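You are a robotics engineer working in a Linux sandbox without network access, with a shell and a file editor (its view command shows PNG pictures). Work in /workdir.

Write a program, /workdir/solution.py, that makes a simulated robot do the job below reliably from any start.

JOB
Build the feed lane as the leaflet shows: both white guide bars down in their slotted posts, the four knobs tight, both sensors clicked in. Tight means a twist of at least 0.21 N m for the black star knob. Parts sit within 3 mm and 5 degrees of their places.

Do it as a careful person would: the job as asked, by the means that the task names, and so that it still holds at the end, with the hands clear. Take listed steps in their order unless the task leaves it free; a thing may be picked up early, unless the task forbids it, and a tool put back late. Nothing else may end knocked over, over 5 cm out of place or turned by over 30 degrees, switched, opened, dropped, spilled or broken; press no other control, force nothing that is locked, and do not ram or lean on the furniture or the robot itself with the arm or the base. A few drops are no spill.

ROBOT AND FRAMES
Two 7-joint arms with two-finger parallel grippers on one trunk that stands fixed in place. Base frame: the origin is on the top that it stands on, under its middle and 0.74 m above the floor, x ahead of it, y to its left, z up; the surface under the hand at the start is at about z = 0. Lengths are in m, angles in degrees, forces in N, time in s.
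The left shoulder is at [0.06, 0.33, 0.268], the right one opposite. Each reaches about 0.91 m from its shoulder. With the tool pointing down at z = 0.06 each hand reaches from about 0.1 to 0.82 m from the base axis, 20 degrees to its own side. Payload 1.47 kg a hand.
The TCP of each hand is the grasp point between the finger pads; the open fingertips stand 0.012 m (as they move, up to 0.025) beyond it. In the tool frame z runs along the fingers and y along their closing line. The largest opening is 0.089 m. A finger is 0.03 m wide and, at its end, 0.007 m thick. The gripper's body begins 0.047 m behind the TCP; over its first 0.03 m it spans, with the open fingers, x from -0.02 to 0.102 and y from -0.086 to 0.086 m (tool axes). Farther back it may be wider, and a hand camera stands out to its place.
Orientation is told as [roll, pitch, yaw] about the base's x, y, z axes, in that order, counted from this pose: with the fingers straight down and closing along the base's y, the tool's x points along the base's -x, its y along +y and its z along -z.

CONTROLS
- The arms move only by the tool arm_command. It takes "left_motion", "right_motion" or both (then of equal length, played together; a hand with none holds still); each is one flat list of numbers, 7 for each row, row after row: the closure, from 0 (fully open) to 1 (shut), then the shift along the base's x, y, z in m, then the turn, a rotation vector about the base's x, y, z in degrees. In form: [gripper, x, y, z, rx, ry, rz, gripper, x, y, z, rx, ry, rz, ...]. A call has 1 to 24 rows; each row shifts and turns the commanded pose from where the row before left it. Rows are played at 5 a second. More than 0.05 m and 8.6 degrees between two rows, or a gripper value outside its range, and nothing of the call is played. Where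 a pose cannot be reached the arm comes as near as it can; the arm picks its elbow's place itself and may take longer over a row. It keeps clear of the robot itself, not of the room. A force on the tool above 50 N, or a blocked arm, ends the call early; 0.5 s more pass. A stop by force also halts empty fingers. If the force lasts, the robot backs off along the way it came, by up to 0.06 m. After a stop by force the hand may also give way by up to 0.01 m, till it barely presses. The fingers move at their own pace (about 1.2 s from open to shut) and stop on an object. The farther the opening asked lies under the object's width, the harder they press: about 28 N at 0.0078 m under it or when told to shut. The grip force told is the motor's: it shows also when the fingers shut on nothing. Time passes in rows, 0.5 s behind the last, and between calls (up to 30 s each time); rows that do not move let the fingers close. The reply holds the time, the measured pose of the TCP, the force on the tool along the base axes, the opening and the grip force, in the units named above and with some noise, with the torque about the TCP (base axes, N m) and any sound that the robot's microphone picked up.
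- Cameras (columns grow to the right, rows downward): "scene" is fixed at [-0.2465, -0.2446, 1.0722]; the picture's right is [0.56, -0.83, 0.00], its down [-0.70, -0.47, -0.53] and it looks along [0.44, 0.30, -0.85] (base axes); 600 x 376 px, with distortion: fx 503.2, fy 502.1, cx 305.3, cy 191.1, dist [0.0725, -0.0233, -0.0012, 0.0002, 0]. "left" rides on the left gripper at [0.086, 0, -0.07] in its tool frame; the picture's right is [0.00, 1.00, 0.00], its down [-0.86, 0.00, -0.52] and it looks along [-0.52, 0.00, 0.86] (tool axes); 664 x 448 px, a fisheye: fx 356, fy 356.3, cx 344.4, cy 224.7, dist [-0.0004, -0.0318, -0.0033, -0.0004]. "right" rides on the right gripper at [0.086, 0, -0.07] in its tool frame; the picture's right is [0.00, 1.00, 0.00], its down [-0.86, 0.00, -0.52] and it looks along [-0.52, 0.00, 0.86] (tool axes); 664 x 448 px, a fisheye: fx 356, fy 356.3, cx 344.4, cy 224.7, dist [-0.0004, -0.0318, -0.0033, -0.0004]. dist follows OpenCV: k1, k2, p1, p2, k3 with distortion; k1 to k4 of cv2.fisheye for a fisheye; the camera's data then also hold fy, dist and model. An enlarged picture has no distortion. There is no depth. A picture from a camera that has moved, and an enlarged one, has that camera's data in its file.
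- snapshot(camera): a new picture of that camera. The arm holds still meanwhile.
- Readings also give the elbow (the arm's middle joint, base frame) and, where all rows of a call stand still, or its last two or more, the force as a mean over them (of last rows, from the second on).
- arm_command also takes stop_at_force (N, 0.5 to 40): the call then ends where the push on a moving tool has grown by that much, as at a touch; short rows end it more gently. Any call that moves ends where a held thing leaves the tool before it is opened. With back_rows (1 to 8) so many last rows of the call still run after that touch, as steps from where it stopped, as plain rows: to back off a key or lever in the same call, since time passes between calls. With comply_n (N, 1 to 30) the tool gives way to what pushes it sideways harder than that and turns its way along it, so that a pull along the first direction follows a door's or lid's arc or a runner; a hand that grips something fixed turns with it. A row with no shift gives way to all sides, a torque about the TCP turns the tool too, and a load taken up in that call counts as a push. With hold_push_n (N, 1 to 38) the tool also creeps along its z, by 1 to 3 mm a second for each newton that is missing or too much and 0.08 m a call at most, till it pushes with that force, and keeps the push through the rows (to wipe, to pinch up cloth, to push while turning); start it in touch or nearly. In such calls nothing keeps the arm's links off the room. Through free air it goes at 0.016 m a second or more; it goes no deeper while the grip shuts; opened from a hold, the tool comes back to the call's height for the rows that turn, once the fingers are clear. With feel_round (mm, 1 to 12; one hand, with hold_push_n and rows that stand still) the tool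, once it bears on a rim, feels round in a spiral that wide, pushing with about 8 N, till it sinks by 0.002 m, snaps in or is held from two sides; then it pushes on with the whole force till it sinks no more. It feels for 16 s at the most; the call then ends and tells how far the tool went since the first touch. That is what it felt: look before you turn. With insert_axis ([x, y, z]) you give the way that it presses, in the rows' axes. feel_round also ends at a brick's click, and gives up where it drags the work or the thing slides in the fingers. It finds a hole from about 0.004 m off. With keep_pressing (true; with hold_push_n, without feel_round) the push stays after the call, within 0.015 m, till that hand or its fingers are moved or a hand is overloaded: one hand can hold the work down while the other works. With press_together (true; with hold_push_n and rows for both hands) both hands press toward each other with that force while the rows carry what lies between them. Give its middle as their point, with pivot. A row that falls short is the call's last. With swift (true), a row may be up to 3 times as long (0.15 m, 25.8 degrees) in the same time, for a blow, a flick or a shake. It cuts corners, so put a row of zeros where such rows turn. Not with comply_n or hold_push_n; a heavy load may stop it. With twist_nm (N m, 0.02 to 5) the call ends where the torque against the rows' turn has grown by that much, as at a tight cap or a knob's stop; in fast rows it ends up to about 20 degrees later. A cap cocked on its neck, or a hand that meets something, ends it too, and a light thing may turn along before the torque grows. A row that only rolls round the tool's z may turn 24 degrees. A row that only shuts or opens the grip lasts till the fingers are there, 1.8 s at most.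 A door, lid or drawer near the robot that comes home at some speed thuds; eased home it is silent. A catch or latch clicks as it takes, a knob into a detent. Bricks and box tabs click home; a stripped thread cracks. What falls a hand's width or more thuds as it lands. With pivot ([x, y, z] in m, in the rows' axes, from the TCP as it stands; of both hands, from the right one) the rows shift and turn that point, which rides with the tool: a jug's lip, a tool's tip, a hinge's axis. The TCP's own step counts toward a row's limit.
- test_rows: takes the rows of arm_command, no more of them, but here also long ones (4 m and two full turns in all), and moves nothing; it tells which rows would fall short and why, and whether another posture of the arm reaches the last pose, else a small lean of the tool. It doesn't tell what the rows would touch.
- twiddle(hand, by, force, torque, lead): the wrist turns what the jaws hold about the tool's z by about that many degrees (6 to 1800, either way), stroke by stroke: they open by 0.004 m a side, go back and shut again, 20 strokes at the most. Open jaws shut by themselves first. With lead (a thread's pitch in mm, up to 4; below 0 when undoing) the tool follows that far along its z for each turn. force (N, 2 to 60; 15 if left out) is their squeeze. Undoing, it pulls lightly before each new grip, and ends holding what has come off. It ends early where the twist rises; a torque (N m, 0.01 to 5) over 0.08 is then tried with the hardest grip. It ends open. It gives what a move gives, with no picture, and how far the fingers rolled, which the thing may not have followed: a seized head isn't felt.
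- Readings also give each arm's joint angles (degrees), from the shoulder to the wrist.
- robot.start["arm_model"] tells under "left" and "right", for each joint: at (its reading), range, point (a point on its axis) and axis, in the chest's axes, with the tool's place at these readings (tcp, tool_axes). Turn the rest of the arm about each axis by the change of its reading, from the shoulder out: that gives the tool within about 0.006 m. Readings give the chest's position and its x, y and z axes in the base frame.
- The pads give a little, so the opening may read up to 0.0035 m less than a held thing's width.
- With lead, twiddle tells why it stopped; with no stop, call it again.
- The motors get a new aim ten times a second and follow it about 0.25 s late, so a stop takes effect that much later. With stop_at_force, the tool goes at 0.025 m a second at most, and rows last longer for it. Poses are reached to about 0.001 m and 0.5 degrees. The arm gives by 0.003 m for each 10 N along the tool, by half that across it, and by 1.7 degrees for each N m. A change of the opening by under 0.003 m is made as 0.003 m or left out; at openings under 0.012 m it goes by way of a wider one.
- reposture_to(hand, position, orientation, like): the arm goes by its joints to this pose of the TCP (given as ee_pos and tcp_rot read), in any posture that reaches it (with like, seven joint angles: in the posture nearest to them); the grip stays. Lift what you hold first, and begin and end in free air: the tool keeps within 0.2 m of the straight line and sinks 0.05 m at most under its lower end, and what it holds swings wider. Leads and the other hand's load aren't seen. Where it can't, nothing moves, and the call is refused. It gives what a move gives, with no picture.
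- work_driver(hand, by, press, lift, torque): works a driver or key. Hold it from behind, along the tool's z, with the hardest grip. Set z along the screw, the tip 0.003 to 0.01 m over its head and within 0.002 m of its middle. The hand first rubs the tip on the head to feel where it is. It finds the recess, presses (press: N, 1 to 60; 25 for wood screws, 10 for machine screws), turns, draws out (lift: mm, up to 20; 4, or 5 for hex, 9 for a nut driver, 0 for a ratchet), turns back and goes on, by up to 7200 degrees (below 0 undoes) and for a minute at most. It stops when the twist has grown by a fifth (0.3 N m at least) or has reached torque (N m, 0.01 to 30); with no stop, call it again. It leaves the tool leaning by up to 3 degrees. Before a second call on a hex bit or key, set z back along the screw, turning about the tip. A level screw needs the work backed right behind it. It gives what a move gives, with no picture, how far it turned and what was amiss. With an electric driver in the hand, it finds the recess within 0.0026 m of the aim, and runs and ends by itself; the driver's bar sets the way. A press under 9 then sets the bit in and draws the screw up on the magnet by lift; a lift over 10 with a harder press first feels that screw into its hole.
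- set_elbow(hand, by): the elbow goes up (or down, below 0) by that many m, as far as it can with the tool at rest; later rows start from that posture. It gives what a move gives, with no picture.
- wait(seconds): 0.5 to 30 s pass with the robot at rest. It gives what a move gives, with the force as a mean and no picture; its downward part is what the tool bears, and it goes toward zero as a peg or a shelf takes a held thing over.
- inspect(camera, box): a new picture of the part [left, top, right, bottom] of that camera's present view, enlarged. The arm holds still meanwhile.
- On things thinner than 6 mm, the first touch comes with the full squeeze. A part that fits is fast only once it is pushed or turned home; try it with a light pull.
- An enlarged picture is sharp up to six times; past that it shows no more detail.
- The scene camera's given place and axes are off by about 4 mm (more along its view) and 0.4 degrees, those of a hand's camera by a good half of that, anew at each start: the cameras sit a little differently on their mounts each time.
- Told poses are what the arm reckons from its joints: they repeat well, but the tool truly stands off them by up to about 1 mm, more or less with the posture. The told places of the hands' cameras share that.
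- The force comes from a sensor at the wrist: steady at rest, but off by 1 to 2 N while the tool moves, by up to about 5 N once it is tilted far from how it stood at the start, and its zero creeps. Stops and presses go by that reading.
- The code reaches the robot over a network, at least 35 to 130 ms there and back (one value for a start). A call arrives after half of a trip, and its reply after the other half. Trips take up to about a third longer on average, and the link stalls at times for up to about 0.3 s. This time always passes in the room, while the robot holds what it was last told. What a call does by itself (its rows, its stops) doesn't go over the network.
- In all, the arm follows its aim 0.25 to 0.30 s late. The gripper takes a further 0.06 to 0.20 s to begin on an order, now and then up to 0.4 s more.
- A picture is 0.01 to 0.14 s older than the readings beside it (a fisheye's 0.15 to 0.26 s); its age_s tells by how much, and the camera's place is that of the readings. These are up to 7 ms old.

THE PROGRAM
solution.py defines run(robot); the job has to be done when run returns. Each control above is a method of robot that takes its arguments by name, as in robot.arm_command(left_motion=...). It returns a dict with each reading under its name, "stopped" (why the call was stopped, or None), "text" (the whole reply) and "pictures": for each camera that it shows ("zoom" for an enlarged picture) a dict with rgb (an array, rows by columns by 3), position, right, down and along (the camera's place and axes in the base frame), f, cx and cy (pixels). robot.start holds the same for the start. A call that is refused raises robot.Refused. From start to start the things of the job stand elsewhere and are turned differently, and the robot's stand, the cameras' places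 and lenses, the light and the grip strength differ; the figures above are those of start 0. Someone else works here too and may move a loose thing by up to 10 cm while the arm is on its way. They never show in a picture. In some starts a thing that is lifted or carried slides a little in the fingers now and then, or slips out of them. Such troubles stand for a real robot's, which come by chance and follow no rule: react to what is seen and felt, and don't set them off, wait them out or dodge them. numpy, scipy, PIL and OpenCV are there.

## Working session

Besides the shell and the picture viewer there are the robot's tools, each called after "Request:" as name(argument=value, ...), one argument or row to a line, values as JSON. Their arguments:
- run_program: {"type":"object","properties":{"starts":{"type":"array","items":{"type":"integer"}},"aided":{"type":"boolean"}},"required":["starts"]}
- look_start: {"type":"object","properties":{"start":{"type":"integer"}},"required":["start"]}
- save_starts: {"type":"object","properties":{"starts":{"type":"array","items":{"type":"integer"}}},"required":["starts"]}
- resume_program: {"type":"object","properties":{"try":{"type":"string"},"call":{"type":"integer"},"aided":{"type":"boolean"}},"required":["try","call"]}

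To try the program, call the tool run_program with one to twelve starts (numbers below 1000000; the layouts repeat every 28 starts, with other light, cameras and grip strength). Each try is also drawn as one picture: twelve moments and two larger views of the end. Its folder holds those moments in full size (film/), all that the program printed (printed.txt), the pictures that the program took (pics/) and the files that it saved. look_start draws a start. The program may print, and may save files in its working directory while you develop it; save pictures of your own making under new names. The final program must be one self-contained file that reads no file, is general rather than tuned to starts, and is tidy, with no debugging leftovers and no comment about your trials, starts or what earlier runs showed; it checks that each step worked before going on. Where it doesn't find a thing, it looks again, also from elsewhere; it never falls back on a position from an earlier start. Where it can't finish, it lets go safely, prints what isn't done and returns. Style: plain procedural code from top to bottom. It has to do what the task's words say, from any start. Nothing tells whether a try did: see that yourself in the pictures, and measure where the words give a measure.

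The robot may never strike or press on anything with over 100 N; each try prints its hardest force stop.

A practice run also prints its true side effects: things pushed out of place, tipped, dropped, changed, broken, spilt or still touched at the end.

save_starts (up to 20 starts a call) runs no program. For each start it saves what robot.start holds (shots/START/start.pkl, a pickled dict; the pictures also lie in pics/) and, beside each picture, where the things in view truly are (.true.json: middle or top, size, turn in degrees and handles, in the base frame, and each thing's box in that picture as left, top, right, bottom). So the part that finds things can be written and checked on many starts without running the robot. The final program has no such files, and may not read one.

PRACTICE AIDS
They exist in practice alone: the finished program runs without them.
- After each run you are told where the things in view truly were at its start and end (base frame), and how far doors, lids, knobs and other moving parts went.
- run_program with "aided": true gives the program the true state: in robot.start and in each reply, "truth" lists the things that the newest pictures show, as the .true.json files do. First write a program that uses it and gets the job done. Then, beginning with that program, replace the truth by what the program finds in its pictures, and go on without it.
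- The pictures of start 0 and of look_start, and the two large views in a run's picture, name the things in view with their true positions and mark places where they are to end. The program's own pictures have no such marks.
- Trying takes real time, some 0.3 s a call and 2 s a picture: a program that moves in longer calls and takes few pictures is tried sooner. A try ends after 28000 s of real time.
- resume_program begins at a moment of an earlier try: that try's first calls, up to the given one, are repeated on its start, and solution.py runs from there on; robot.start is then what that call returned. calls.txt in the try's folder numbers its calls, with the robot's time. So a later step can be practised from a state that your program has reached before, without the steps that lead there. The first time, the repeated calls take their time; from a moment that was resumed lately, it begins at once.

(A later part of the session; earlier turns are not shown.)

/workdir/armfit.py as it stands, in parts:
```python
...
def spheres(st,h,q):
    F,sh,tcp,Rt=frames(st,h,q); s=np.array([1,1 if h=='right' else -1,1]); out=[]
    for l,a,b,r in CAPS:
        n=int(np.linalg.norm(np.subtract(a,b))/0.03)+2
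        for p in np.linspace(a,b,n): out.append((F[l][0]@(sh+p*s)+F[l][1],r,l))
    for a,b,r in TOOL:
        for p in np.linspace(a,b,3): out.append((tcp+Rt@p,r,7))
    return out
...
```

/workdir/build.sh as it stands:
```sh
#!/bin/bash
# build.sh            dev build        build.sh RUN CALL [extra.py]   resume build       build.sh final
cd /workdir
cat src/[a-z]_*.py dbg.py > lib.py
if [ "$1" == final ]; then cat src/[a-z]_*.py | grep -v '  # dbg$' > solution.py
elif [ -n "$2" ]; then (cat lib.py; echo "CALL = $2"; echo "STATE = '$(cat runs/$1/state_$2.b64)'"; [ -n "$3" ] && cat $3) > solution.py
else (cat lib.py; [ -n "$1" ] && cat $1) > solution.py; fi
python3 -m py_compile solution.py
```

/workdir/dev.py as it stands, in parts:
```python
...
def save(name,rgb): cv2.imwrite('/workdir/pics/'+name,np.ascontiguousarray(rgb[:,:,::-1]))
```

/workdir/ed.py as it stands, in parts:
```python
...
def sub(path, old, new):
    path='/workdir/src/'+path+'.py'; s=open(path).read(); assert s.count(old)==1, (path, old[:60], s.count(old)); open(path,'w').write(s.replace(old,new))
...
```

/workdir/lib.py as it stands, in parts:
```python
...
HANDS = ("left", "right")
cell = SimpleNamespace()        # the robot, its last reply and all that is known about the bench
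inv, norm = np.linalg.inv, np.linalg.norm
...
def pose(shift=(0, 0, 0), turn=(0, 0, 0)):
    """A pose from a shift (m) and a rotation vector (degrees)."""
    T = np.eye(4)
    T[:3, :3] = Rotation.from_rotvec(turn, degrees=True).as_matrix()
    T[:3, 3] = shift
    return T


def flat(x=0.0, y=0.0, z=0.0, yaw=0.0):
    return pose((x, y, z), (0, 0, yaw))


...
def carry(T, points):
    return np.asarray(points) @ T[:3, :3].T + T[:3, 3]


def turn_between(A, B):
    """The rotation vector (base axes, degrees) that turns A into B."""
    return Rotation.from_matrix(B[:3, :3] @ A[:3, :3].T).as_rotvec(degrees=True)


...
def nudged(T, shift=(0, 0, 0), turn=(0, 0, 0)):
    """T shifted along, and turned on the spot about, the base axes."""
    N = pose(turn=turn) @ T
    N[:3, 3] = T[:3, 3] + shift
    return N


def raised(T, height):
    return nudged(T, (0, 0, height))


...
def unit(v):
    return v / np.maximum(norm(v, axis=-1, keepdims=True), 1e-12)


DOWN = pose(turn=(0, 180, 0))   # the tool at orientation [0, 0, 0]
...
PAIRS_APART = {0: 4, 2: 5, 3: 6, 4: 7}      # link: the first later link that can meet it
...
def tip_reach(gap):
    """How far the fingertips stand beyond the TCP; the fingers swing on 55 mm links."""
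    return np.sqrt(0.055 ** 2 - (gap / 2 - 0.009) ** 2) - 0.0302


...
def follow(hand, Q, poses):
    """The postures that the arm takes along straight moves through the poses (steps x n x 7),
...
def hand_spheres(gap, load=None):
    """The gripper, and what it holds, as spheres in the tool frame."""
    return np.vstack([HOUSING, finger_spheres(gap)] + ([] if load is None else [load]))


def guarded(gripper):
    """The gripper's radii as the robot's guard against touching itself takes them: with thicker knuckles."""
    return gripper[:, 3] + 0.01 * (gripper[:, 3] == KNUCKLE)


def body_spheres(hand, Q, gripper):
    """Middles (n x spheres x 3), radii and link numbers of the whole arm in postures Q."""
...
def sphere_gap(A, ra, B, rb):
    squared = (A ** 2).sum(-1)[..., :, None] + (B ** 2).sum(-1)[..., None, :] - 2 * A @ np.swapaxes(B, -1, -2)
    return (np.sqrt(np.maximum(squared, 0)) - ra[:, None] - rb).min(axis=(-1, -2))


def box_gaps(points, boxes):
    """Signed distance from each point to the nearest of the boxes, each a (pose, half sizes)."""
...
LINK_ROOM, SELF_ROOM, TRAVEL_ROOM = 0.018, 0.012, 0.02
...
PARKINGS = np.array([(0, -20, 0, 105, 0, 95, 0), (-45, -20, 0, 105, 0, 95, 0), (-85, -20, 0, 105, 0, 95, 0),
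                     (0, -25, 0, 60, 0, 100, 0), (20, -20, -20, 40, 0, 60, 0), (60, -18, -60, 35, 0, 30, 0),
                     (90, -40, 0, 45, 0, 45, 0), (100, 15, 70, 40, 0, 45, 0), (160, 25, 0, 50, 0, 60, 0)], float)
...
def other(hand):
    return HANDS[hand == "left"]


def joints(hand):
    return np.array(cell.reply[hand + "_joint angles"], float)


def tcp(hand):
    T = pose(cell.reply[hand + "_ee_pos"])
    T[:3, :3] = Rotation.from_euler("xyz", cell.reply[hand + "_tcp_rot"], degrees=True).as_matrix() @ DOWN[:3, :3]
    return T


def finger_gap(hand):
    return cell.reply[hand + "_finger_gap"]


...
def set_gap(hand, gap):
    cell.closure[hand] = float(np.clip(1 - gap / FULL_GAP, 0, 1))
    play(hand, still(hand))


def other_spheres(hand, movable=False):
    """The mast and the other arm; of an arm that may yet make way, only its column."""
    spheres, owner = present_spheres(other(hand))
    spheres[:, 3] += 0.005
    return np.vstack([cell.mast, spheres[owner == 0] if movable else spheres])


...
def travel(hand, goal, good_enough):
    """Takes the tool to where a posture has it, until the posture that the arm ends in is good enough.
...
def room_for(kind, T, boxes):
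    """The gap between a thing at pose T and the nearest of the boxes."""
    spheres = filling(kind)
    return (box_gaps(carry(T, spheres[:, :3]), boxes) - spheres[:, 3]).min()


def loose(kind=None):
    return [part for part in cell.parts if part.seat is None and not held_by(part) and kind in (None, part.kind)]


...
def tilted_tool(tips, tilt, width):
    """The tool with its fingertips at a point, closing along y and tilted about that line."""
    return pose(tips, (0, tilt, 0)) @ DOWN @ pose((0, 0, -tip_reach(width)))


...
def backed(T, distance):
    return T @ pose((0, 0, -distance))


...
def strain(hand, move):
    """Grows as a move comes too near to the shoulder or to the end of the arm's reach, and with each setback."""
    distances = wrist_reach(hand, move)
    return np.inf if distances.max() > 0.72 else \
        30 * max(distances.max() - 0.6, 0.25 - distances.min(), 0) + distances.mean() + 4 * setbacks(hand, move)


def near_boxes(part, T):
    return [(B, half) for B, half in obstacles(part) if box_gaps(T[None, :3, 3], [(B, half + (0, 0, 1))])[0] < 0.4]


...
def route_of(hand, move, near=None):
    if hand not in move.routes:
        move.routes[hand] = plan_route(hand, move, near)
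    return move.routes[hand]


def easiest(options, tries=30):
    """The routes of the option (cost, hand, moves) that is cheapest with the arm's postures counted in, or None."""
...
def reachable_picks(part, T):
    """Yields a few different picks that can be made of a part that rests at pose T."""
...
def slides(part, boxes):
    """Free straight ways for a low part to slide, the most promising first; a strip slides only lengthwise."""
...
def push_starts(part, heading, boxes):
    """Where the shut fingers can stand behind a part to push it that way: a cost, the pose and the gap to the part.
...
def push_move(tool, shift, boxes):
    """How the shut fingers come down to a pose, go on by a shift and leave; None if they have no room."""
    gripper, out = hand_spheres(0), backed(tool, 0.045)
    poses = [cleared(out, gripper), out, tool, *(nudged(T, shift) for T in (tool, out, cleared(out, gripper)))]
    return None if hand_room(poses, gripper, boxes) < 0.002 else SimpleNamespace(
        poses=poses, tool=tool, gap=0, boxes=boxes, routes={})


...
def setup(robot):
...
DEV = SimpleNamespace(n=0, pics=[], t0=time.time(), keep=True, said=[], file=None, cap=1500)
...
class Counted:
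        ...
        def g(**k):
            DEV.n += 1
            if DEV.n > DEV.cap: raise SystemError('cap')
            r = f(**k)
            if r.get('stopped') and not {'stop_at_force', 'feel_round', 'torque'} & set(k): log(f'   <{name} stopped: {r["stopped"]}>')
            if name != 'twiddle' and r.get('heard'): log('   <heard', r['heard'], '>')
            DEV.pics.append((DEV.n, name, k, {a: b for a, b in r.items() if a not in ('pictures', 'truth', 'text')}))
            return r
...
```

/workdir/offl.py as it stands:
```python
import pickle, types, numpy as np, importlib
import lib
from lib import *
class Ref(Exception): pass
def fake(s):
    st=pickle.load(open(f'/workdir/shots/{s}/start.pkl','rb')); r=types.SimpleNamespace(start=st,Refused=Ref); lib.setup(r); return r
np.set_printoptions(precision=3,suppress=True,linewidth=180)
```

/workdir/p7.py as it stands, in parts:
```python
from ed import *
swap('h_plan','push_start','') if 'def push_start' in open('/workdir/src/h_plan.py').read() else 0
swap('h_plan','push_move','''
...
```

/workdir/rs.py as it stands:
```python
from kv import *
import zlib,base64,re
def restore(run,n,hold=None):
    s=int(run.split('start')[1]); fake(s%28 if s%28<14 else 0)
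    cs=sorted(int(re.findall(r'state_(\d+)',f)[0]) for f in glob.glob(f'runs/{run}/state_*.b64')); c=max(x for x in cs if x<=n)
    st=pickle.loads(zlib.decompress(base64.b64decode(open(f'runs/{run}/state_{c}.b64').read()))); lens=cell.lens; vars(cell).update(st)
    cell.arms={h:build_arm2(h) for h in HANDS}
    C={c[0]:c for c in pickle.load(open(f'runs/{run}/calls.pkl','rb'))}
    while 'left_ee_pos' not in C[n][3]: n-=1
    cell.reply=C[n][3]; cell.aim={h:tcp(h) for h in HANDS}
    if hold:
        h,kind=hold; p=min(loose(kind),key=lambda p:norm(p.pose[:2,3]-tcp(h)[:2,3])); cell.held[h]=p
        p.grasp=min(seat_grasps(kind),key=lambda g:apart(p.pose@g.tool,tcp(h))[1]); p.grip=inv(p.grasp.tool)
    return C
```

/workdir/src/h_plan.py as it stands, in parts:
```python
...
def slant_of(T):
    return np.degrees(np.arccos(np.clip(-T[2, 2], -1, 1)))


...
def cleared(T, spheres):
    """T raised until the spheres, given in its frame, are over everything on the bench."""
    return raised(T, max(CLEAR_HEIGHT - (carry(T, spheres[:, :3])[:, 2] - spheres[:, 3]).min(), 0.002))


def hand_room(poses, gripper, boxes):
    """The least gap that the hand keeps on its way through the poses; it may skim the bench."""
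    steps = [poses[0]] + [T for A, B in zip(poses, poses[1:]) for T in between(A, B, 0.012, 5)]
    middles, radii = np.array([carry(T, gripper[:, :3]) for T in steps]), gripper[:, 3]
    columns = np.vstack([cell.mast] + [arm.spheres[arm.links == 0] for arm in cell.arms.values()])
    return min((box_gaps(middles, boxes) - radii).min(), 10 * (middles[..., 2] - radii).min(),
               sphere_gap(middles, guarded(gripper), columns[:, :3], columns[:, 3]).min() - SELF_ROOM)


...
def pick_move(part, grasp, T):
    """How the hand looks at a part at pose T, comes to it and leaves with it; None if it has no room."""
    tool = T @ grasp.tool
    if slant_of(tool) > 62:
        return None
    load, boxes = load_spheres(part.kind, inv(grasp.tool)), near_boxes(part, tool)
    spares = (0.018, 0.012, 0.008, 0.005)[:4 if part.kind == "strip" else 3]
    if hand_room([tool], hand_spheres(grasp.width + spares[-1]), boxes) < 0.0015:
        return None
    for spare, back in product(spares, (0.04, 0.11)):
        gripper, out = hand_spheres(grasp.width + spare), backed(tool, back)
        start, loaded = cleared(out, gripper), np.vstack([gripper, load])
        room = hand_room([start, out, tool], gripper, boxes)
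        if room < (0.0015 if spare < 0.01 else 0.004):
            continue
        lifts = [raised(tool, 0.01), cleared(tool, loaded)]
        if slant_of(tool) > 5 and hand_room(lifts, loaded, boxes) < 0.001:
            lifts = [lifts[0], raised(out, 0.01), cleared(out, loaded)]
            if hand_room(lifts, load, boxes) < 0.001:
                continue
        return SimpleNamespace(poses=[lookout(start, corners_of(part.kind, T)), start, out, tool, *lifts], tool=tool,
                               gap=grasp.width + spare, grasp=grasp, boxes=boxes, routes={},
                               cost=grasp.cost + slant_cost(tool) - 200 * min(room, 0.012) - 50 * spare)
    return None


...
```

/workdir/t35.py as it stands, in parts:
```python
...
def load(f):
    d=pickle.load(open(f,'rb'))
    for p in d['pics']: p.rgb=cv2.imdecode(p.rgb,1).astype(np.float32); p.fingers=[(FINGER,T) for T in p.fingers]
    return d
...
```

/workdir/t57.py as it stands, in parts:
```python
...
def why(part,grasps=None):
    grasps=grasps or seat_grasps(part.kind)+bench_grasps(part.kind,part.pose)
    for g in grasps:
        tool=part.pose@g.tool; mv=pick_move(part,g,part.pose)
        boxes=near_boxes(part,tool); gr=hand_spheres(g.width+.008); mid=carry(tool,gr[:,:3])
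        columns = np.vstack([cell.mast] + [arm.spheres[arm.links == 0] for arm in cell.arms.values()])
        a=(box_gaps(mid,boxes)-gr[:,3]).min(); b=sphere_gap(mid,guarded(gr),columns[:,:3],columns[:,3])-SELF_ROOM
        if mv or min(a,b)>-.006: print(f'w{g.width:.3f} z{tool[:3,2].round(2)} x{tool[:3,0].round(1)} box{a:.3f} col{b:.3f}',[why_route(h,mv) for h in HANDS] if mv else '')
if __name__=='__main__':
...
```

```bash
cd /workdir; python3 -c "
from PIL import Image
im=Image.open('runs/026_start25/pics/000_scene.png'); print(im.size); im.resize((im.width*2,im.height*2),Image.LANCZOS).save('pics/m1.png')"; ls runs/025_start25/film; cat t_self.py | head -50
```

```text
(600, 376)
00_0s.png
01_37s.png
02_76s.png
03_115s.png
04_165s.png
05_234s.png
06_329s.png
07_453s.png
08_647s.png
09_758s.png
10_887s.png
11_987s.png
from offl import *
import re
fake(4)
log=pickle.load(open('runs/009_start4/selflog.pkl','rb'))
g=hand_spheres(0.045); res=[]
for ql,qr,T0,d,turn,text in log:
    m=re.search(r'\(row (\d+): ([^;]*);',text)
    first=int(m.group(1)) if m else 25; why=m.group(2) if m else 'ok'
    cell.reply=dict(cell.reply); cell.reply['right_joint angles']=qr
    Q=ql[None].copy(); qs=[]
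    for k in range(1,min(first,24)+1):
        T=nudged(T0,d*k/24,turn*k/24)
        for Tm in between(nudged(T0,d*(k-1)/24,turn*(k-1)/24),T,0.006,3):
            for _ in range(2): Q=Q+step_toward('left',Q,Tm,0.004)[0]
        qs.append(Q[0])
    qs=np.array(qs); mid,rad,own=body_spheres('left',qs,g)
    vals={}
    for l,la in PAIRS_APART.items():
        for k in range(la,8): vals[f'{l}-{k}']=sphere_gap(mid[:,own==l],rad[own==l],mid[:,own==k],rad[own==k])
    vals['mast']=sphere_gap(mid[:,own>0],rad[own>0],cell.mast[:,:3],cell.mast[:,3])
    o=present_spheres('right')[0]; vals['other']=sphere_gap(mid[:,own>0],rad[own>0],o[:,:3],o[:,3])
    k=min(vals,key=lambda k:vals[k][-1])
    okmin={k:v[:-1].min() if len(v)>1 else 1 for k,v in vals.items()}
    res.append((why,k,vals[k][-2] if len(qs)>1 else 9,vals[k][-1],okmin))
import collections
print(collections.Counter(r[0] for r in res))
by=collections.defaultdict(list)
for why,k,a,b,_ in res:
    if 'meet' in why: by[k].append((round(a*1000),round(b*1000)))
for k,v in by.items(): print(k,sorted(v,key=lambda x:x[1]))
print({k:round(1000*min(r[4][k] for r in res)) for k in res[0][4]})
```

View /workdir/pics/m1.png

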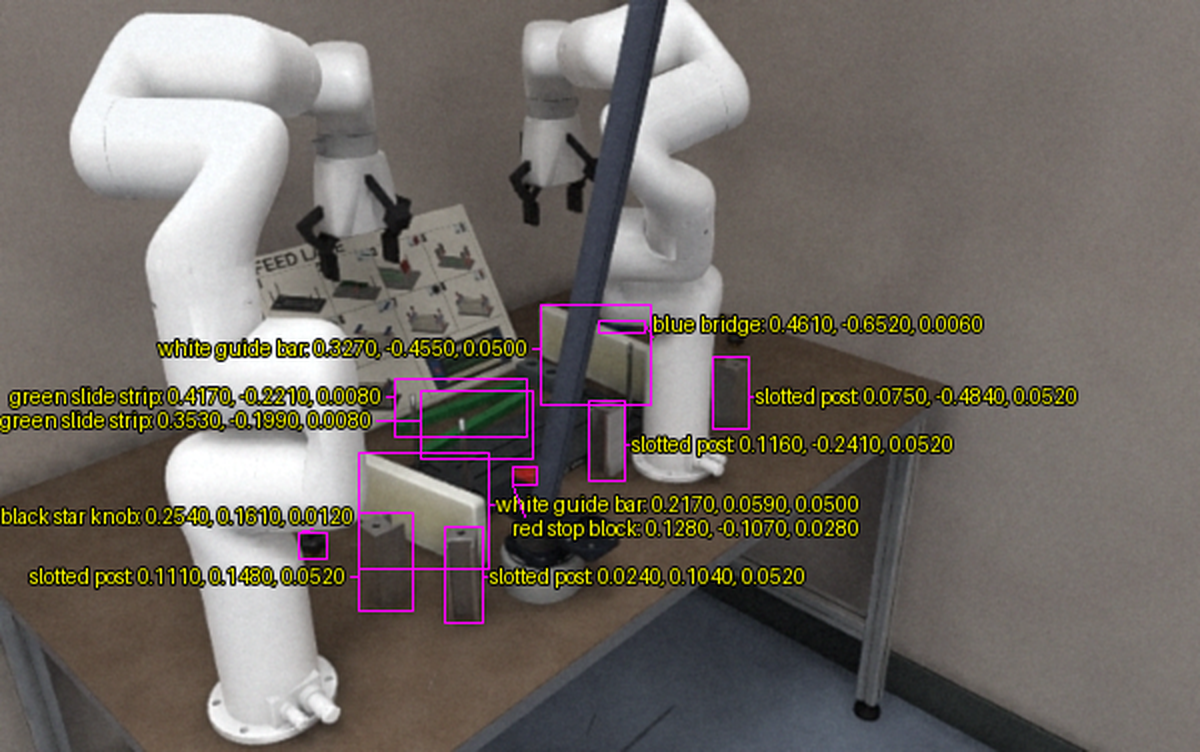

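```bash
cd /workdir; cat ed.py; python3 - <<'E'
from ed import *
sub('src/h_plan.py','''    columns = np.vstack([cell.mast] + [arm.spheres[arm.links == 0] for arm in cell.arms.values()])
    return min((box_gaps(middles, boxes) - radii).min(), 10 * (middles[..., 2] - radii).min(),
               sphere_gap(middles, guarded(gripper), columns[:, :3], columns[:, 3]).min() - SELF_ROOM)''','''    columns = np.vstack([cell.mast] + [arm.spheres[arm.links == 0] for arm in cell.arms.values()])
    own = sphere_gap(middles, guarded(gripper), columns[:, :3], columns[:, 3]).min() - SELF_ROOM if guard else 1
    return min((box_gaps(middles, boxes) - radii).min(), 10 * (middles[..., 2] - radii).min(), own)''')
sub('src/h_plan.py','''def hand_room(poses, gripper, boxes):
    """The least gap that the hand keeps on its way through the poses; it may skim the bench."""''','''def hand_room(poses, gripper, boxes, guard=True):
    """The least gap that the hand keeps on its way through the poses; it may skim the bench.
    The guard round the robot's columns holds for the hand, not for its load."""''')
sub('src/h_plan.py','''        if slant_of(tool) > 5 and hand_room(lifts, loaded, boxes) < 0.001:
            lifts = [lifts[0], raised(out, 0.01), cleared(out, loaded)]
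            if hand_room(lifts, load, boxes) < 0.001:''','''        if slant_of(tool) > 5 and min(hand_room(lifts, gripper, boxes), hand_room(lifts, load, boxes, False)) < 0.001:
            lifts = [lifts[0], raised(out, 0.01), cleared(out, loaded)]
            if hand_room(lifts, load, boxes, False) < 0.001:''')
E
./build.sh; OMP_NUM_THREADS=1 python3 t57.py | grep '\['"'"
cat > t58.py <<'E'
from t57 import *
restore('025_start41',171); p=min(loose('sensor'),key=lambda p:p.pose[0,3]); print(p.pose[:3,3],p.pose[:3,2])
cell.parts=[q for q in cell.parts if q is p or q.seat is not None or q.kind=='holder']; why(p)
E
OMP_NUM_THREADS=1 python3 t58.py
```

```text
import re
def sub(path, old, new):
    path='/workdir/src/'+path+'.py'; s=open(path).read(); assert s.count(old)==1, (path, old[:60], s.count(old)); open(path,'w').write(s.replace(old,new))
def swap(path, name, new):
    path='/workdir/src/'+path+'.py'; s=open(path).read(); m=re.search(r'^def '+name+r'\([^\n]*\n(?:(?:[ \t][^\n]*)?\n)*', s, re.M); assert m,(path,name)
    tail='\n\n' if m.end()<len(s) else ''
    open(path,'w').write(s[:m.start()]+(new.strip('\n')+'\n'+tail if new else '')+s[m.end():])
[ 0.172 -0.317  0.013] [0.653 0.758 0.   ]
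w0.021 z[-0.19 -0.77  0.61] x[-0.7 -0.3 -0.6] box-0.005 col0.022 
w0.021 z[ 0.   -0.94  0.35] x[-0.9 -0.1 -0.4] box-0.006 col0.020 
w0.021 z[ 0.   -0.94 -0.35] x[-0.9 -0.1  0.4] box0.005 col0.005 
w0.021 z[-0.19 -0.77 -0.61] x[-0.7 -0.3  0.6] box-0.001 col0.012 
w0.021 z[-0.06 -0.7   0.71] x[-0.8 -0.4 -0.5] box-0.006 col0.023 
w0.021 z[ 0.16 -0.9   0.41] x[-0.9 -0.3 -0.3] box0.001 col0.016 Traceback (most recent call last):
  File "<stdin>", line 2, in <module>
  File "/workdir/ed.py", line 3, in sub
    path='/workdir/src/'+path+'.py'; s=open(path).read(); assert s.count(old)==1, (path, old[:60], s.count(old)); open(path,'w').write(s.replace(old,new))
                                       ~~~~^^^^^^
FileNotFoundError: [Errno 2] No such file or directory: '/workdir/src/src/h_plan.py.py'
```

```bash
cd /workdir; python3 - <<'E'
from ed import *
sub('h_plan','''    columns = np.vstack([cell.mast] + [arm.spheres[arm.links == 0] for arm in cell.arms.values()])
    return min((box_gaps(middles, boxes) - radii).min(), 10 * (middles[..., 2] - radii).min(),
               sphere_gap(middles, guarded(gripper), columns[:, :3], columns[:, 3]).min() - SELF_ROOM)''','''    columns = np.vstack([cell.mast] + [arm.spheres[arm.links == 0] for arm in cell.arms.values()])
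    own = sphere_gap(middles, guarded(gripper), columns[:, :3], columns[:, 3]).min() - SELF_ROOM if guard else 1
    return min((box_gaps(middles, boxes) - radii).min(), 10 * (middles[..., 2] - radii).min(), own)''')
sub('h_plan','''def hand_room(poses, gripper, boxes):
    """The least gap that the hand keeps on its way through the poses; it may skim the bench."""''','''def hand_room(poses, gripper, boxes, guard=True):
    """The least gap that the hand keeps on its way through the poses; it may skim the bench.
    The guard round the robot's columns holds for the hand, not for its load."""''')
sub('h_plan','''        if slant_of(tool) > 5 and hand_room(lifts, loaded, boxes) < 0.001:
            lifts = [lifts[0], raised(out, 0.01), cleared(out, loaded)]
            if hand_room(lifts, load, boxes) < 0.001:''','''        if slant_of(tool) > 5 and min(hand_room(lifts, gripper, boxes), hand_room(lifts, load, boxes, False)) < 0.001:
            lifts = [lifts[0], raised(out, 0.01), cleared(out, loaded)]
            if hand_room(lifts, load, boxes, False) < 0.001:''')
E
./build.sh; OMP_NUM_THREADS=1 python3 t57.py | grep '\['"'"; cat src/e_see.py | sed -n 1,60p; grep -n "def set_plate" -A16 src/f_find.py
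```

```text
w0.034 z[ 0.08 -0.86 -0.5 ] x[-0.   0.5 -0.9] box0.044 col0.006 ['way l0.053 o0.013 OK 10.9', 'way l0.053 o0.018 OK 4.9']
w0.034 z[ 0.06 -0.7  -0.71] x[-0.1  0.7 -0.7] box0.061 col0.004 ['way l0.074 o0.011', 'way l0.085 o0.016 OK 5.1']
w0.034 z[ 0.06 -0.7  -0.71] x[ 0.1 -0.7  0.7] box0.061 col0.004 ['way l0.071 o0.011', 'way l0.084 o0.016 OK 5.1']
w0.034 z[ 0.08 -0.86 -0.5 ] x[ 0.  -0.5  0.9] box0.060 col0.006 ['way l0.053 o0.013 OK 14.3', 'way l0.053 o-0.006']


# ------------------------------------------------------------------ pictures

def camera_pose(hand, data):
    """The camera's pose; its place is reckoned from the TCP, so that seeing and moving share one frame."""
    T = np.eye(4)
    T[:3] = np.array([data["right"], data["down"], data["along"], carry(tcp(hand), cell.camera_place[hand])]).T
    return T @ cell.mount[hand]


def read_picture(hand, data):
    """A hand camera's picture, with the camera's corrected pose and what of the robot is in the way."""
    gap = finger_gap(hand)
    return SimpleNamespace(
        hand=hand, rgb=np.asarray(data["rgb"], np.float32), pose=camera_pose(hand, data), tool=tcp(hand),
        f=np.array([data["f"], data.get("fy", data["f"])]), middle=np.array([data["cx"], data["cy"]]),
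        fisheye=data.get("dist"), spheres=np.vstack([cell.mast] + [present_spheres(h, False)[0] for h in HANDS]),
        fingers=[(FINGER, tcp(hand) @ pose((0, side * (gap / 2 + 0.006), tip_reach(gap) - 0.029))) for side in (-1, 1)],
        slopes=None, colours=None)


def snapshot(hand):
    return read_picture(hand, cell.robot.snapshot(camera=hand)["pictures"][hand])


def lens_at(hand, tool):
    """The hand's camera as it would stand with the tool at that pose."""
    lens = cell.lens[hand]
    return SimpleNamespace(**{**vars(lens), "pose": tool @ inv(lens.tool) @ lens.pose})


def enlargement(hand, points):
    """An enlarged picture that covers the points."""
    height, width = cell.lens[hand].rgb.shape[:2]
    pixels = np.clip(project(lens_at(hand, tcp(hand)), points), 0, (width, height))
    size = np.clip(np.ptp(pixels, axis=0).max() + 20, 120, height)
    corner = np.clip((pixels.min(axis=0) + pixels.max(axis=0) - size) / 2, 0, (width - size, height - size))
    box = [int(v) for v in (*corner, *(corner + size))]
    return read_picture(hand, cell.robot.inspect(camera=hand, box=box)["pictures"]["zoom"])


def project(picture, points):
    local = (np.asarray(points) - picture.pose[:3, 3]) @ picture.pose[:3, :3]
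    if picture.fisheye is None:
        return local[..., :2] / np.maximum(local[..., 2:], 1e-3) * picture.f + picture.middle
    off = norm(local[..., :2], axis=-1, keepdims=True) + 1e-12
    angle = np.arctan2(off, local[..., 2:])
    bent = np.where(angle < 1.2, angle * np.polyval([*picture.fisheye[::-1], 1], angle ** 2), 9)
    return local[..., :2] / off * bent * picture.f + picture.middle


def sample(image, pixels):
    """The image at pixels (rows x columns x 2); zero outside it."""
    return cv2.remap(image, np.clip(pixels, -9, 9999).astype(np.float32), None, cv2.INTER_LINEAR)


def behind_solid(points, eye, planes):
    """Which points a convex solid hides from the eye."""
    here, there = points @ planes[:, :3].T - planes[:, 3], planes[:, :3] @ eye - planes[:, 3]
215:def set_plate(T):
216-    x, y = T[:2, 3]
217-    cell.plate = flat(x, y, 0, np.degrees(np.arctan(T[1, 0] / T[0, 0])))
218-    cell.bench = np.array([(x - 0.37, y - 0.65), (x + 0.43, y + 0.65)])
219-    cell.wall_x, cell.wall_y = x + 0.445, y - 0.695
220-    cell.leaflet = pose((x + 0.227, y, 0), (0, 29.5, 0)) @ pose((0.07, 0, 0.158))
221-    cell.fixed = [(cell.leaflet, LEAFLET.half), (raised(cell.plate, PLATE_TOP / 2), PLATE.half * (1, 1, 0.5))]
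222-    cell.fixed += [(cell.plate @ pose((*c, STUD_TOP / 2)), np.array([0.004, 0.004, STUD_TOP / 2])) for c in STUDS]
223-
224-
225-def solve_mount(pictures):
226-    """How the camera truly sits on its mount, and where the plate is, from pictures of the plate
227-    that were taken with the hand turned different ways."""
228-    def expected(values, picture):
229-        return picture.pose @ inv(pose(values[:3], values[3:6])) @ inv(picture.pose) @ \
230-            nudged(cell.plate, (*values[6:8], 0), (0, 0, values[8]))
231-
```

```bash
cd /workdir; cat > t59.py <<'E'
from t57 import *
restore('025_start41',171); p=min(loose('sensor'),key=lambda p:p.pose[0,3]); print(p.pose[:3,3],p.pose[:3,2])
cell.parts=[q for q in cell.parts if q is p or q.seat is not None or q.kind=='holder']
columns = np.vstack([cell.mast] + [arm.spheres[arm.links == 0] for arm in cell.arms.values()])
ax=p.pose[:3,2]; h0=np.degrees(np.arctan2(ax[1],ax[0])); res=[]
for skew,tilt,aside,flip,roll in product(range(-40,41,10),range(-60,61,10),(0,.007,-.007,.014,-.014,.021,-.021),(0,180),(0,10,-10,20,-20)):
    s=np.radians(abs(skew)); gap=.024/np.cos(s)+.03*np.tan(s)+.006; lean=np.sin(np.radians(tilt))
    c=p.pose[:3,3]+aside*ax
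    tool=flat(*c[:2],0,h0+skew+flip)@pose((0,0,.012))@pose(turn=(roll,0,0))@pose((0,0,-.012))@tilted_tool((-.008*lean,0,.0025+.0135*abs(lean)),tilt,.024)
    gr=hand_spheres(gap); mid=carry(tool,gr[:,:3]); low=(mid[:,2]-gr[:,3]).min()
    if low<0.0005: tool=backed(tool,(0.0005-low)/-tool[2,2]); mid=carry(tool,gr[:,:3])
    a=(box_gaps(mid,near_boxes(p,tool))-gr[:,3]).min(); b=sphere_gap(mid,guarded(gr),columns[:,:3],columns[:,3])-SELF_ROOM
    res.append((min(a,b),skew,tilt,aside,flip,roll,round(a,4),round(b,4),round(low,4),tool[:3,2].round(2)))
for r in sorted(res,key=lambda r:-r[0])[:25]: print(*r[1:])
print()
for r in sorted((r for r in res if r[1]==0),key=lambda r:-r[0])[:8]: print(*r[1:])
print()
for r in sorted((r for r in res if r[5]==0),key=lambda r:-r[0])[:8]: print(*r[1:])
E
OMP_NUM_THREADS=1 python3 t59.py
```

```text
[ 0.172 -0.317  0.013] [0.653 0.758 0.   ]
40 -60 0.021 0 20 0.0183 0.017 -0.0316 [-0.16  0.87 -0.47]
40 -60 0.014 0 20 0.0228 0.0157 -0.0316 [-0.16  0.87 -0.47]
40 -60 0.007 0 20 0.0275 0.014 -0.0316 [-0.16  0.87 -0.47]
40 -60 0 0 20 0.0318 0.0125 -0.0316 [-0.16  0.87 -0.47]
40 -60 -0.007 0 20 0.0364 0.0114 -0.0316 [-0.16  0.87 -0.47]
40 -60 -0.007 180 -10 0.0113 0.0129 -0.0327 [-0.1  -0.86 -0.49]
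-40 -10 0.007 180 20 0.0108 0.0166 -0.0046 [-0.12 -0.36 -0.93]
40 -60 -0.014 0 20 0.0409 0.0105 -0.0316 [-0.16  0.87 -0.47]
-40 -10 -0.007 180 -20 0.0102 0.0107 -0.0046 [-0.23  0.3  -0.93]
40 -60 -0.021 0 20 0.0454 0.01 -0.0316 [-0.16  0.87 -0.47]
-40 -10 0 180 20 0.0118 0.01 -0.0046 [-0.12 -0.36 -0.93]
-40 -10 0.014 180 20 0.0092 0.0232 -0.0046 [-0.12 -0.36 -0.93]
40 -60 -0.007 180 -20 0.0088 0.0217 -0.0316 [-0.18 -0.86 -0.47]
40 -60 -0.014 180 -20 0.0088 0.0148 -0.0316 [-0.18 -0.86 -0.47]
40 -60 0 180 0 0.0085 0.0128 -0.033 [-0.01 -0.87 -0.5 ]
40 -60 -0.021 180 -20 0.0089 0.008 -0.0316 [-0.18 -0.86 -0.47]
-40 0 0.021 180 20 0.0079 0.0081 -0.0047 [ 0.06 -0.34 -0.94]
-20 -20 0 180 20 0.0075 0.0128 -0.0042 [-0.14 -0.45 -0.88]
40 -60 0.007 180 20 0.0074 0.0094 -0.0316 [ 0.16 -0.87 -0.47]
40 -60 0 180 10 0.0101 0.0069 -0.0327 [ 0.08 -0.87 -0.49]
40 -60 0 180 -10 0.0068 0.0198 -0.0327 [-0.1  -0.86 -0.49]
-20 -20 -0.007 180 20 0.0117 0.0067 -0.0042 [-0.14 -0.45 -0.88]
-30 -10 0.007 180 20 0.0067 0.0084 -0.0046 [-0.05 -0.38 -0.93]
-30 -20 -0.014 180 20 0.0061 0.0067 -0.0046 [-0.22 -0.42 -0.88]
40 -60 -0.014 180 -10 0.0156 0.006 -0.0327 [-0.1  -0.86 -0.49]

0 -30 0.007 180 20 0.0031 0.0093 -0.003 [-0.1  -0.57 -0.81]
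0 50 0 0 -20 0.0029 0.0087 -0.0034 [-0.33 -0.72 -0.6 ]
0 50 0.007 0 -20 0.0028 0.0143 -0.0034 [-0.33 -0.72 -0.6 ]
0 50 -0.007 0 -20 0.0025 0.0033 -0.0034 [-0.33 -0.72 -0.6 ]
0 -30 0 180 20 0.0072 0.0024 -0.003 [-0.1  -0.57 -0.81]
0 -20 0.007 180 20 0.0026 -0.0 -0.003 [ 0.02 -0.47 -0.88]
0 60 -0.014 0 -20 -0.0 0.0001 -0.0038 [-0.44 -0.77 -0.47]
0 60 -0.007 0 -20 -0.0002 0.0054 -0.0038 [-0.44 -0.77 -0.47]

40 -60 0 180 0 0.0085 0.0128 -0.033 [-0.01 -0.87 -0.5 ]
40 -60 -0.007 180 0 0.013 0.0058 -0.033 [-0.01 -0.87 -0.5 ]
40 -60 0.007 180 0 0.004 0.0197 -0.033 [-0.01 -0.87 -0.5 ]
40 -60 0.014 180 0 -0.0004 0.0266 -0.033 [-0.01 -0.87 -0.5 ]
40 -60 -0.014 180 0 0.0175 -0.0011 -0.033 [-0.01 -0.87 -0.5 ]
-30 -10 -0.007 180 0 -0.0013 -0.0027 0.0051 [-0.16 -0.06 -0.98]
-20 -10 0 180 0 -0.0035 0.002 0.004 [-0.15 -0.08 -0.98]
-40 -10 -0.007 180 0 -0.0038 -0.0032 0.0073 [-0.17 -0.03 -0.98]
```

```bash
cd /workdir; grep -l self16 *.py; for f in $(grep -l self16 *.py); do echo "== $f"; cat $f | cut -c1-260; done | head -90; grep -l "selflog" e*.py
```

```text
t21.py
t25.py
== t21.py
from offl import *
import re
fake(4)
log=pickle.load(open('runs/016_start4/selflog.pkl','rb')); data=[]
for h,q,qo,T0,d,turn,texts in log:
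    fs=[]
    for t in texts:
        m=re.search(r'\(row (\d+): ([^;]*);',t); fs.append((int(m.group(1)),m.group(2)[:30]) if m else (25,'ok'))
    first=fs[0][0]
    cell.reply=dict(cell.reply); cell.reply[other(h)+'_joint angles']=qo
    fr=lambda k:0.3+0.025*(k-1)
    Q=q[None].copy(); qs=[]; A=T0
    for k in range(1,25):
        T=nudged(T0,d*fr(k),turn*fr(k))
        for Tm in between(A,T,0.006,3):
            for _ in range(2): Q=Q+step_toward(h,Q,Tm,0.004)[0]
        A=T; qs.append(Q[0])
    qs=np.array(qs); col=np.vstack([a.spheres[a.links==0] for a in cell.arms.values()])
    def gaps(k,gap):
        mid,rad,own=body_spheres(h,qs[k-1:k],hand_spheres(gap)); s=own==7
        o=present_spheres(other(h))[0]
        return [round(1000*float(x[0])) for x in (sphere_gap(mid[:,s],rad[s],col[:,:3],col[:,3]),sphere_gap(mid[:,(own>2)&~s],rad[(own>2)&~s],np.r_[col,o][:,:3],np.r_[col,o][:,3]),sphere_gap(mid[:,own>0],rad[own>0],cell.mast[:,:3],cell.mast[:,3]))]
    k=min(first,24); T=tool_poses(h,qs[k-1])[0]
    data.append((h,qs,fs,qo))
    print(h[0],[f[0] for f in fs],fs[0][1][-12:],'open',gaps(k,FULL_GAP),'shut',gaps(min(fs[2][0],24),0.02),'col in tool',carry(inv(T),(0.06,-0.33,T[2,3]+0.05))[:2],round(T[2,3],2)) if len(data)%2 else 0
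pickle.dump(data,open('self16.pkl','wb'))
== t25.py
from offl import *
import re, collections
fake(4)
B=[]  # (T, gap, on boundary)
for h,q,qo,T0,gap,z,yaw,r,r2,t,t2 in pickle.load(open('runs/017_start4/col.pkl','rb')):
    m=re.search(r'row (\d+): ([^;]*);',t2 or t)
    B.append((flat(0.06+r2,-0.33,z,yaw)@DOWN,gap,'body' in m.group(2),0))
for h,qs,fs,qo in pickle.load(open('self16.pkl','rb'))[:84]:
    for (k,why),gap in ((fs[0],FULL_GAP),(fs[2],0.02)):
        if 1<k<25:
            T=tool_poses(h,(qs[k-1]+qs[k-2])/2)[0]; B.append((T,gap,'meet' in why,1+(h=='left')))
def model(p):
    col=np.vstack([beads((0.06,-0.33,0),(0.06,-0.33,p[1]),p[0]),beads((0.06,-0.33,0.1),(0.06,-0.33,p[3]),p[2])])
    out=[]
    for T,gap,on,src in B:
        H=HOUSING.copy(); H[7,0]=p[4]; H[9,3]=p[5]; F=finger_spheres(gap); F[-4:,3]=p[6]; F[-8:-4,3]=p[7]; g=np.vstack([H,F])
        out.append(sphere_gap(carry(T,g[:,:3]),g[:,3],col[:,:3],col[:,3]))
    return np.array(out)
on=np.array([b[2] for b in B]); src=np.array([b[3] for b in B])
p0=np.array([.06,.13,.05,.268,-.045,.021,.016,.013,.01])
def res(p):
    d=model(p)-p[8]; return np.r_[np.where(on,d,np.minimum(d,0))/np.where(src,.004,.002),(p-p0)/.01]
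r=least_squares(res,p0,loss='soft_l1',x_scale=.005,diff_step=None); print(r.x)
for p in (r.x,p0,np.array([.05,.13,.05,.268,-.045,.021,.016,.013,.01])):
    d=model(p)*1000
    for s in range(3): print(s,np.percentile(d[on&(src==s)],[0,10,50,90,100]).round(), end=' ')
    print()
e10.py
e6.py
```

```bash
cd /workdir; OMP_NUM_THREADS=1 python3 t25.py; cat e10.py; ls runs/025_start41/state_* | tr '\n' ' '
```

```text
[ 0.063  0.148  0.052  0.283 -0.029  0.013  0.013  0.009  0.016]
0 [ 8. 11. 15. 20. 57.] 1 [-4.  8. 17. 25. 28.] 2 [-4.  6. 19. 28. 31.] 
0 [-1.  2. 13. 21. 54.] 1 [ 2.  7. 15. 24. 29.] 2 [-6.  5. 14. 26. 37.] 
0 [-1.  2. 14. 27. 63.] 1 [ 2.  7. 15. 24. 29.] 2 [-6.  5. 16. 27. 37.] 
import re
def real_run(robot):
    setup(robot); cell.wall_x, cell.wall_y = 0.74, -0.9
    cell.fixed=[(flat(0.3,-0.2,0.07),np.array([0.5,0.7,0.07])),(flat(0.62,-0.2,0.15),np.array([0.1,0.23,0.15]))]
    out=[]; rng=np.random.default_rng(1)
    for h,q,park in (('left',[55,10,0,105,0,70,0],8),('right',[0,-30,0,135,0,75,0],8),('right',[50,-20,0,130,0,70,50],2)):
        travel(other(h),PARKINGS[park])
        for j7 in (-120,0,120):
            travel(h,np.array(q[:6]+[j7],float)); T0=tcp(h)
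            for k in range(14):
                tgt=(0.06,-0.33) if q[0]!=50 else (0,0)
                p=np.array([tgt[0]+rng.normal()*0.03,tgt[1]+rng.normal()*0.04,rng.uniform(0.02,0.25)])
                d=p-T0[:3,3]; turn=np.array([0,0,rng.uniform(-50,50)])+rng.normal(size=3)*8*(k%2)
                out.append([h,joints(h),joints(other(h)),T0,d,turn,[]])
            for actual in (FULL_GAP,0.02):
                set_gap(h,actual)
                for o in out[-14:]:
                    for c in (0,0.78):
                        rows=[[c,*(o[4]*0.3),*(o[5]*0.3)]]+[[c,*(o[4]*0.025),*(o[5]*0.025)]]*23
                        if actual==FULL_GAP or c: o[6].append(robot.test_rows(**{h+'_motion':np.ravel(rows).tolist()})['text'])
            set_gap(h,FULL_GAP)
    pickle.dump(out,open('selflog.pkl','wb'))
runs/025_start41/state_112.b64 runs/025_start41/state_142.b64 runs/025_start41/state_319.b64 runs/025_start41/state_350.b64 runs/025_start41/state_386.b64 runs/025_start41/state_420.b64 runs/025_start41/state_449.b64 runs/025_start41/state_478.b64 runs/025_start41/state_505.b64 runs/025_start41/state_534.b64 runs/025_start41/state_564.b64 runs/025_start41/state_591.b64 runs/025_start41/state_673.b64 runs/025_start41/state_699.b64 runs/025_start41/state_710.b64 runs/025_start41/state_736.b64 runs/025_start41/state_747.b64 runs/025_start41/state_774.b64 runs/025_start41/state_785.b64 runs/025_start41/state_80.b64 runs/025_start41/state_812.b64 runs/025_start41/state_821.b64 runs/025_start41/state_823.b64 runs/025_start41/state_825.b64 runs/025_start41/state_827.b64 runs/025_start41/state_829.b64 runs/025_start41/state_831.b64 runs/025_start41/state_833.b64 runs/025_start41/state_835.b64 runs/025_start41/state_837.b64 runs/025_start41/state_839.b64 runs/025_start41/state_841.b64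 runs/025_start41/state_843.b64 runs/025_start41/state_845.b64 runs/025_start41/state_847.b64 
```

```bash
cd /workdir; cat > t60.py <<'E'
from t57 import *
restore('025_start41',171); p=min(loose('sensor'),key=lambda p:p.pose[0,3]); print(p.pose[:3,3],p.pose[:3,2])
cell.parts=[q for q in cell.parts if q is p or q.seat is not None or q.kind=='holder']
if sys.argv[1]=='push':
  boxes=near_boxes(p,p.pose); starts={}
  for heading,shift in sorted(slides(p,boxes),key=lambda s:(s[0],norm(s[1]))):
    if heading not in starts: starts[heading]=push_starts(p,heading,boxes)
    moves=[(cost,push_move(T,shift+gap*unit(shift),boxes)) for cost,T,gap in starts[heading]]
    options=[(cost+strain(hand,move),hand,(move,)) for cost,move in moves if move for hand in HANDS]
    r=easiest(options,60)
    if options: print(heading,round(norm(shift),3),len(starts[heading]),len(options),r and (r[0].hand,round(r[0].cost,1),r[0].move.tool[:3,2].round(2),round(carry(r[0].move.tool,(0,0,tip_reach(0)))[2],3)),flush=True)
else:
  for x in (.16,.175,.19):
    for y in (-.46,-.43,-.4,-.37,-.34,-.31,-.28,-.25,-.22):
      row=[]
      for yaw in (0,30,60,90,120,150):
        T=flat(x,y,.013,yaw)@pose(turn=(0,90,0))
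        if room_for('sensor',T,cell.fixed)<0: row.append('  #'); continue
        k=next(reachable_picks(p,T),None); row.append('  -' if not k else f'{k[1][0]}{route_of(*k[1:]).cost:2.0f}')
      print(x,y,*row,flush=True)
E
export OMP_NUM_THREADS=1; (timeout 560 python3 t60.py push > o1.txt 2>&1 &) ; timeout 560 python3 t60.py map > o2.txt 2>&1; cat o1.txt o2.txt
```

```text
[ 0.172 -0.317  0.013] [0.653 0.758 0.   ]
90 0.03 31 4 ('right', np.float64(2.6), array([-0.34,  0.6 , -0.72]), np.float64(0.009))
90 0.055 31 2 ('right', np.float64(3.7), array([-0.34,  0.6 , -0.72]), np.float64(0.009))
105 0.03 34 6 ('right', np.float64(6.7), array([-0.17,  0.62, -0.77]), np.float64(0.006))
120 0.03 28 6 ('right', np.float64(5.8), array([-0.32,  0.56, -0.77]), np.float64(0.022))
120 0.055 28 2 ('right', np.float64(6.7), array([ 0.01, -0.69, -0.72]), np.float64(0.025))
120 0.08 28 2 ('right', np.float64(7.4), array([ 0.01, -0.69, -0.72]), np.float64(0.025))
120 0.1 28 2 ('right', np.float64(7.4), array([ 0.01, -0.69, -0.72]), np.float64(0.025))
120 0.12 28 2 ('right', np.float64(7.4), array([ 0.01, -0.69, -0.72]), np.float64(0.025))
120 0.14 28 2 ('right', np.float64(7.3), array([ 0.01, -0.69, -0.72]), np.float64(0.025))
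135 0.03 17 4 ('right', np.float64(6.2), array([-0.45,  0.45, -0.77]), np.float64(0.022))
135 0.055 17 2 ('right', np.float64(4.7), array([-0.11, -0.8 , -0.59]), np.float64(0.028))
135 0.08 17 2 ('right', np.float64(4.7), array([-0.11, -0.8 , -0.59]), np.float64(0.028))
135 0.1 17 2 ('right', np.float64(4.7), array([-0.11, -0.8 , -0.59]), np.float64(0.028))
135 0.12 17 2 ('right', np.float64(4.4), array([-0.11, -0.8 , -0.59]), np.float64(0.028))
135 0.14 17 2 ('right', np.float64(4.4), array([-0.11, -0.8 , -0.59]), np.float64(0.028))
165 0.03 14 2 ('right', np.float64(1.6), array([-0.21, -0.79, -0.57]), np.float64(0.03))
180 0.03 21 8 ('right', np.float64(1.1), array([-0.49, -0.64, -0.59]), np.float64(0.028))
195 0.03 24 6 ('right', np.float64(1.2), array([-0.49, -0.49, -0.72]), np.float64(0.025))
210 0.03 22 10 ('right', np.float64(2.6), array([-0.35, -0.6 , -0.72]), np.float64(0.025))
225 0.03 17 6 ('right', np.float64(2.5), array([-0.45, -0.45, -0.77]), np.float64(0.022))
240 0.03 25 8 ('right', np.float64(2.7), array([-0.32, -0.56, -0.77]), np.float64(0.022))
[ 0.172 -0.317  0.013] [0.653 0.758 0.   ]
0.16 -0.46 r 2 r 2 r 4 r 2 r 2 r 2
0.16 -0.43 r 6 r 3 r 3 r 7 r 3 r 3
0.16 -0.4 r 1 r 4 r 1 r 6 r 4 r 6
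0.16 -0.37 r17 r 7 r 5 r17 r 7 r 6
0.16 -0.34   -   -   -   -   -   -
0.16 -0.31   -   - r 6   -   -   -
0.16 -0.28   - l 6 r 7 r 7   -   -
0.16 -0.25 l 4 l 1 l 2 r 1 l 2 l 4
0.16 -0.22 l 4 l 3 l 3 l 5 l 3 l 5
0.175 -0.46 r 2 r 1 r 2 r 2 r 2 r 1
0.175 -0.43 r 3 r 2 r 2 r 4 r 2 r 2
0.175 -0.4 r 5 r13 r 3 r 5 r 6 r 3
0.175 -0.37 r14 r 4   - r16 r 5 r13
0.175 -0.34   -   -   -   -   -   -
0.175 -0.31   -   -   -   -   -   -
0.175 -0.28   -   -   -   -   -   -
0.175 -0.25 l 6 l 7   - l 5 l 7   -
0.175 -0.22 l 2 l 2   - l 4 r 1 l 5
0.19 -0.46 r 2 r 1 r 1 r 2 r 1 r 1
0.19 -0.43 r 2 r 2 r 2 r 3 r 2 r 2
0.19 -0.4 r 3 r 3 r 2 r 3 r 3 r 2
0.19 -0.37 r 7 r16   # r 7 r 5   -
0.19 -0.34   #   #   #   -   #   #
0.19 -0.31   #   #   #   -   #   #
0.19 -0.28   #   #   #   -   #   #
0.19 -0.25   #   #   # l 4   #   #
0.19 -0.22   #   #   # l 2   #   #
```

```bash
cd /workdir; cat > e16.py <<'E'
def real_run(robot):
    DEV.cap=9999
    setup(robot); cell.wall_x, cell.wall_y = 0.74, -0.9
    cell.fixed=[(flat(0.62,-0.2,0.15),np.array([0.1,0.23,0.15]))]
    out=[]; rng=np.random.default_rng(int(tcp('left')[0,3]*1e4))
    col=cell.arms['right'].spheres[cell.arms['right'].links==0]; axis=cell.arms['right'].points[0]*(1,1,0)
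    for h,q,park in (('left',[55,10,0,105,0,70,0],2),('right',[0,-20,0,115,0,85,0],2)):
        travel(other(h),PARKINGS[park],lambda:True); travel(h,np.array(q,float),lambda:True)
        for gap in (0.0,0.03,0.048):
            set_gap(h,gap); T0=tcp(h); g=hand_spheres(finger_gap(h)); n=0; others=other_spheres(h)
            while n<(150 if h=='left' else 90):
                az=rng.uniform(0,100) if h=='left' else rng.uniform(-90,90); u=flat(yaw=az)[:3,0]
                lean=rng.uniform(0,60); ld=az+rng.uniform(-110,110)
                T=pose(axis+(0,0,rng.choice([.027,.027,.04,.08,.11])),lean*flat(yaw=ld+90)[:3,0])@flat(yaw=rng.uniform(-180,180))@DOWN
                rs=np.arange(.3,.04,-.001); mid=carry(T,g[:,:3])+rs[:,None,None]*u
                m=sphere_gap(mid,guarded(g),col[:,:3],col[:,3]); k=np.argmax(m<.03)
                if not k: continue
                A=nudged(T,rs[k]*u); H=raised(nudged(A,.04*u),.1); E=nudged(A,-.055*u)
                ways,ok=follow(h,joints(h)[None],[T0,H,A,E])
                if not ok[0]: continue
                ways=ways[:,0]; mm,rr,ow=body_spheres(h,ways,g); big=np.r_[rr[ow<7],guarded(g)]
                rest=others[norm(others[:,:2]-axis[:2],axis=1)>.01]
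                far=[sphere_gap(mm[:,ow>0],big[ow>0],rest[:,:3],rest[:,3])]+[sphere_gap(mm[:,ow==l],big[ow==l],mm[:,(ow>=la)&((ow<7)|(l>0))],big[(ow>=la)&((ow<7)|(l>0))]) for l,la in PAIRS_APART.items()]
                if np.min(far)<.022: continue
                c=cell.closure[h]; rows=[[c,*(Y[:3,3]-X[:3,3]),*turn_between(X,Y)] for X,Y in ((T0,H),(H,A))]+[[c,*(-.0025*u),0,0,0]]*22
                try: text=robot.test_rows(**{h+'_motion':np.ravel(rows).tolist()})['text']
                except robot.Refused as e: text='refused '+str(e)
                out.append((h,finger_gap(h),A,u,az,text,ways[-1],joints(other(h)))); n+=1
    pickle.dump(out,open('guard.pkl','wb')); print(str(len(out)))
E
./build.sh e16.py
```

```text
(no output)
```

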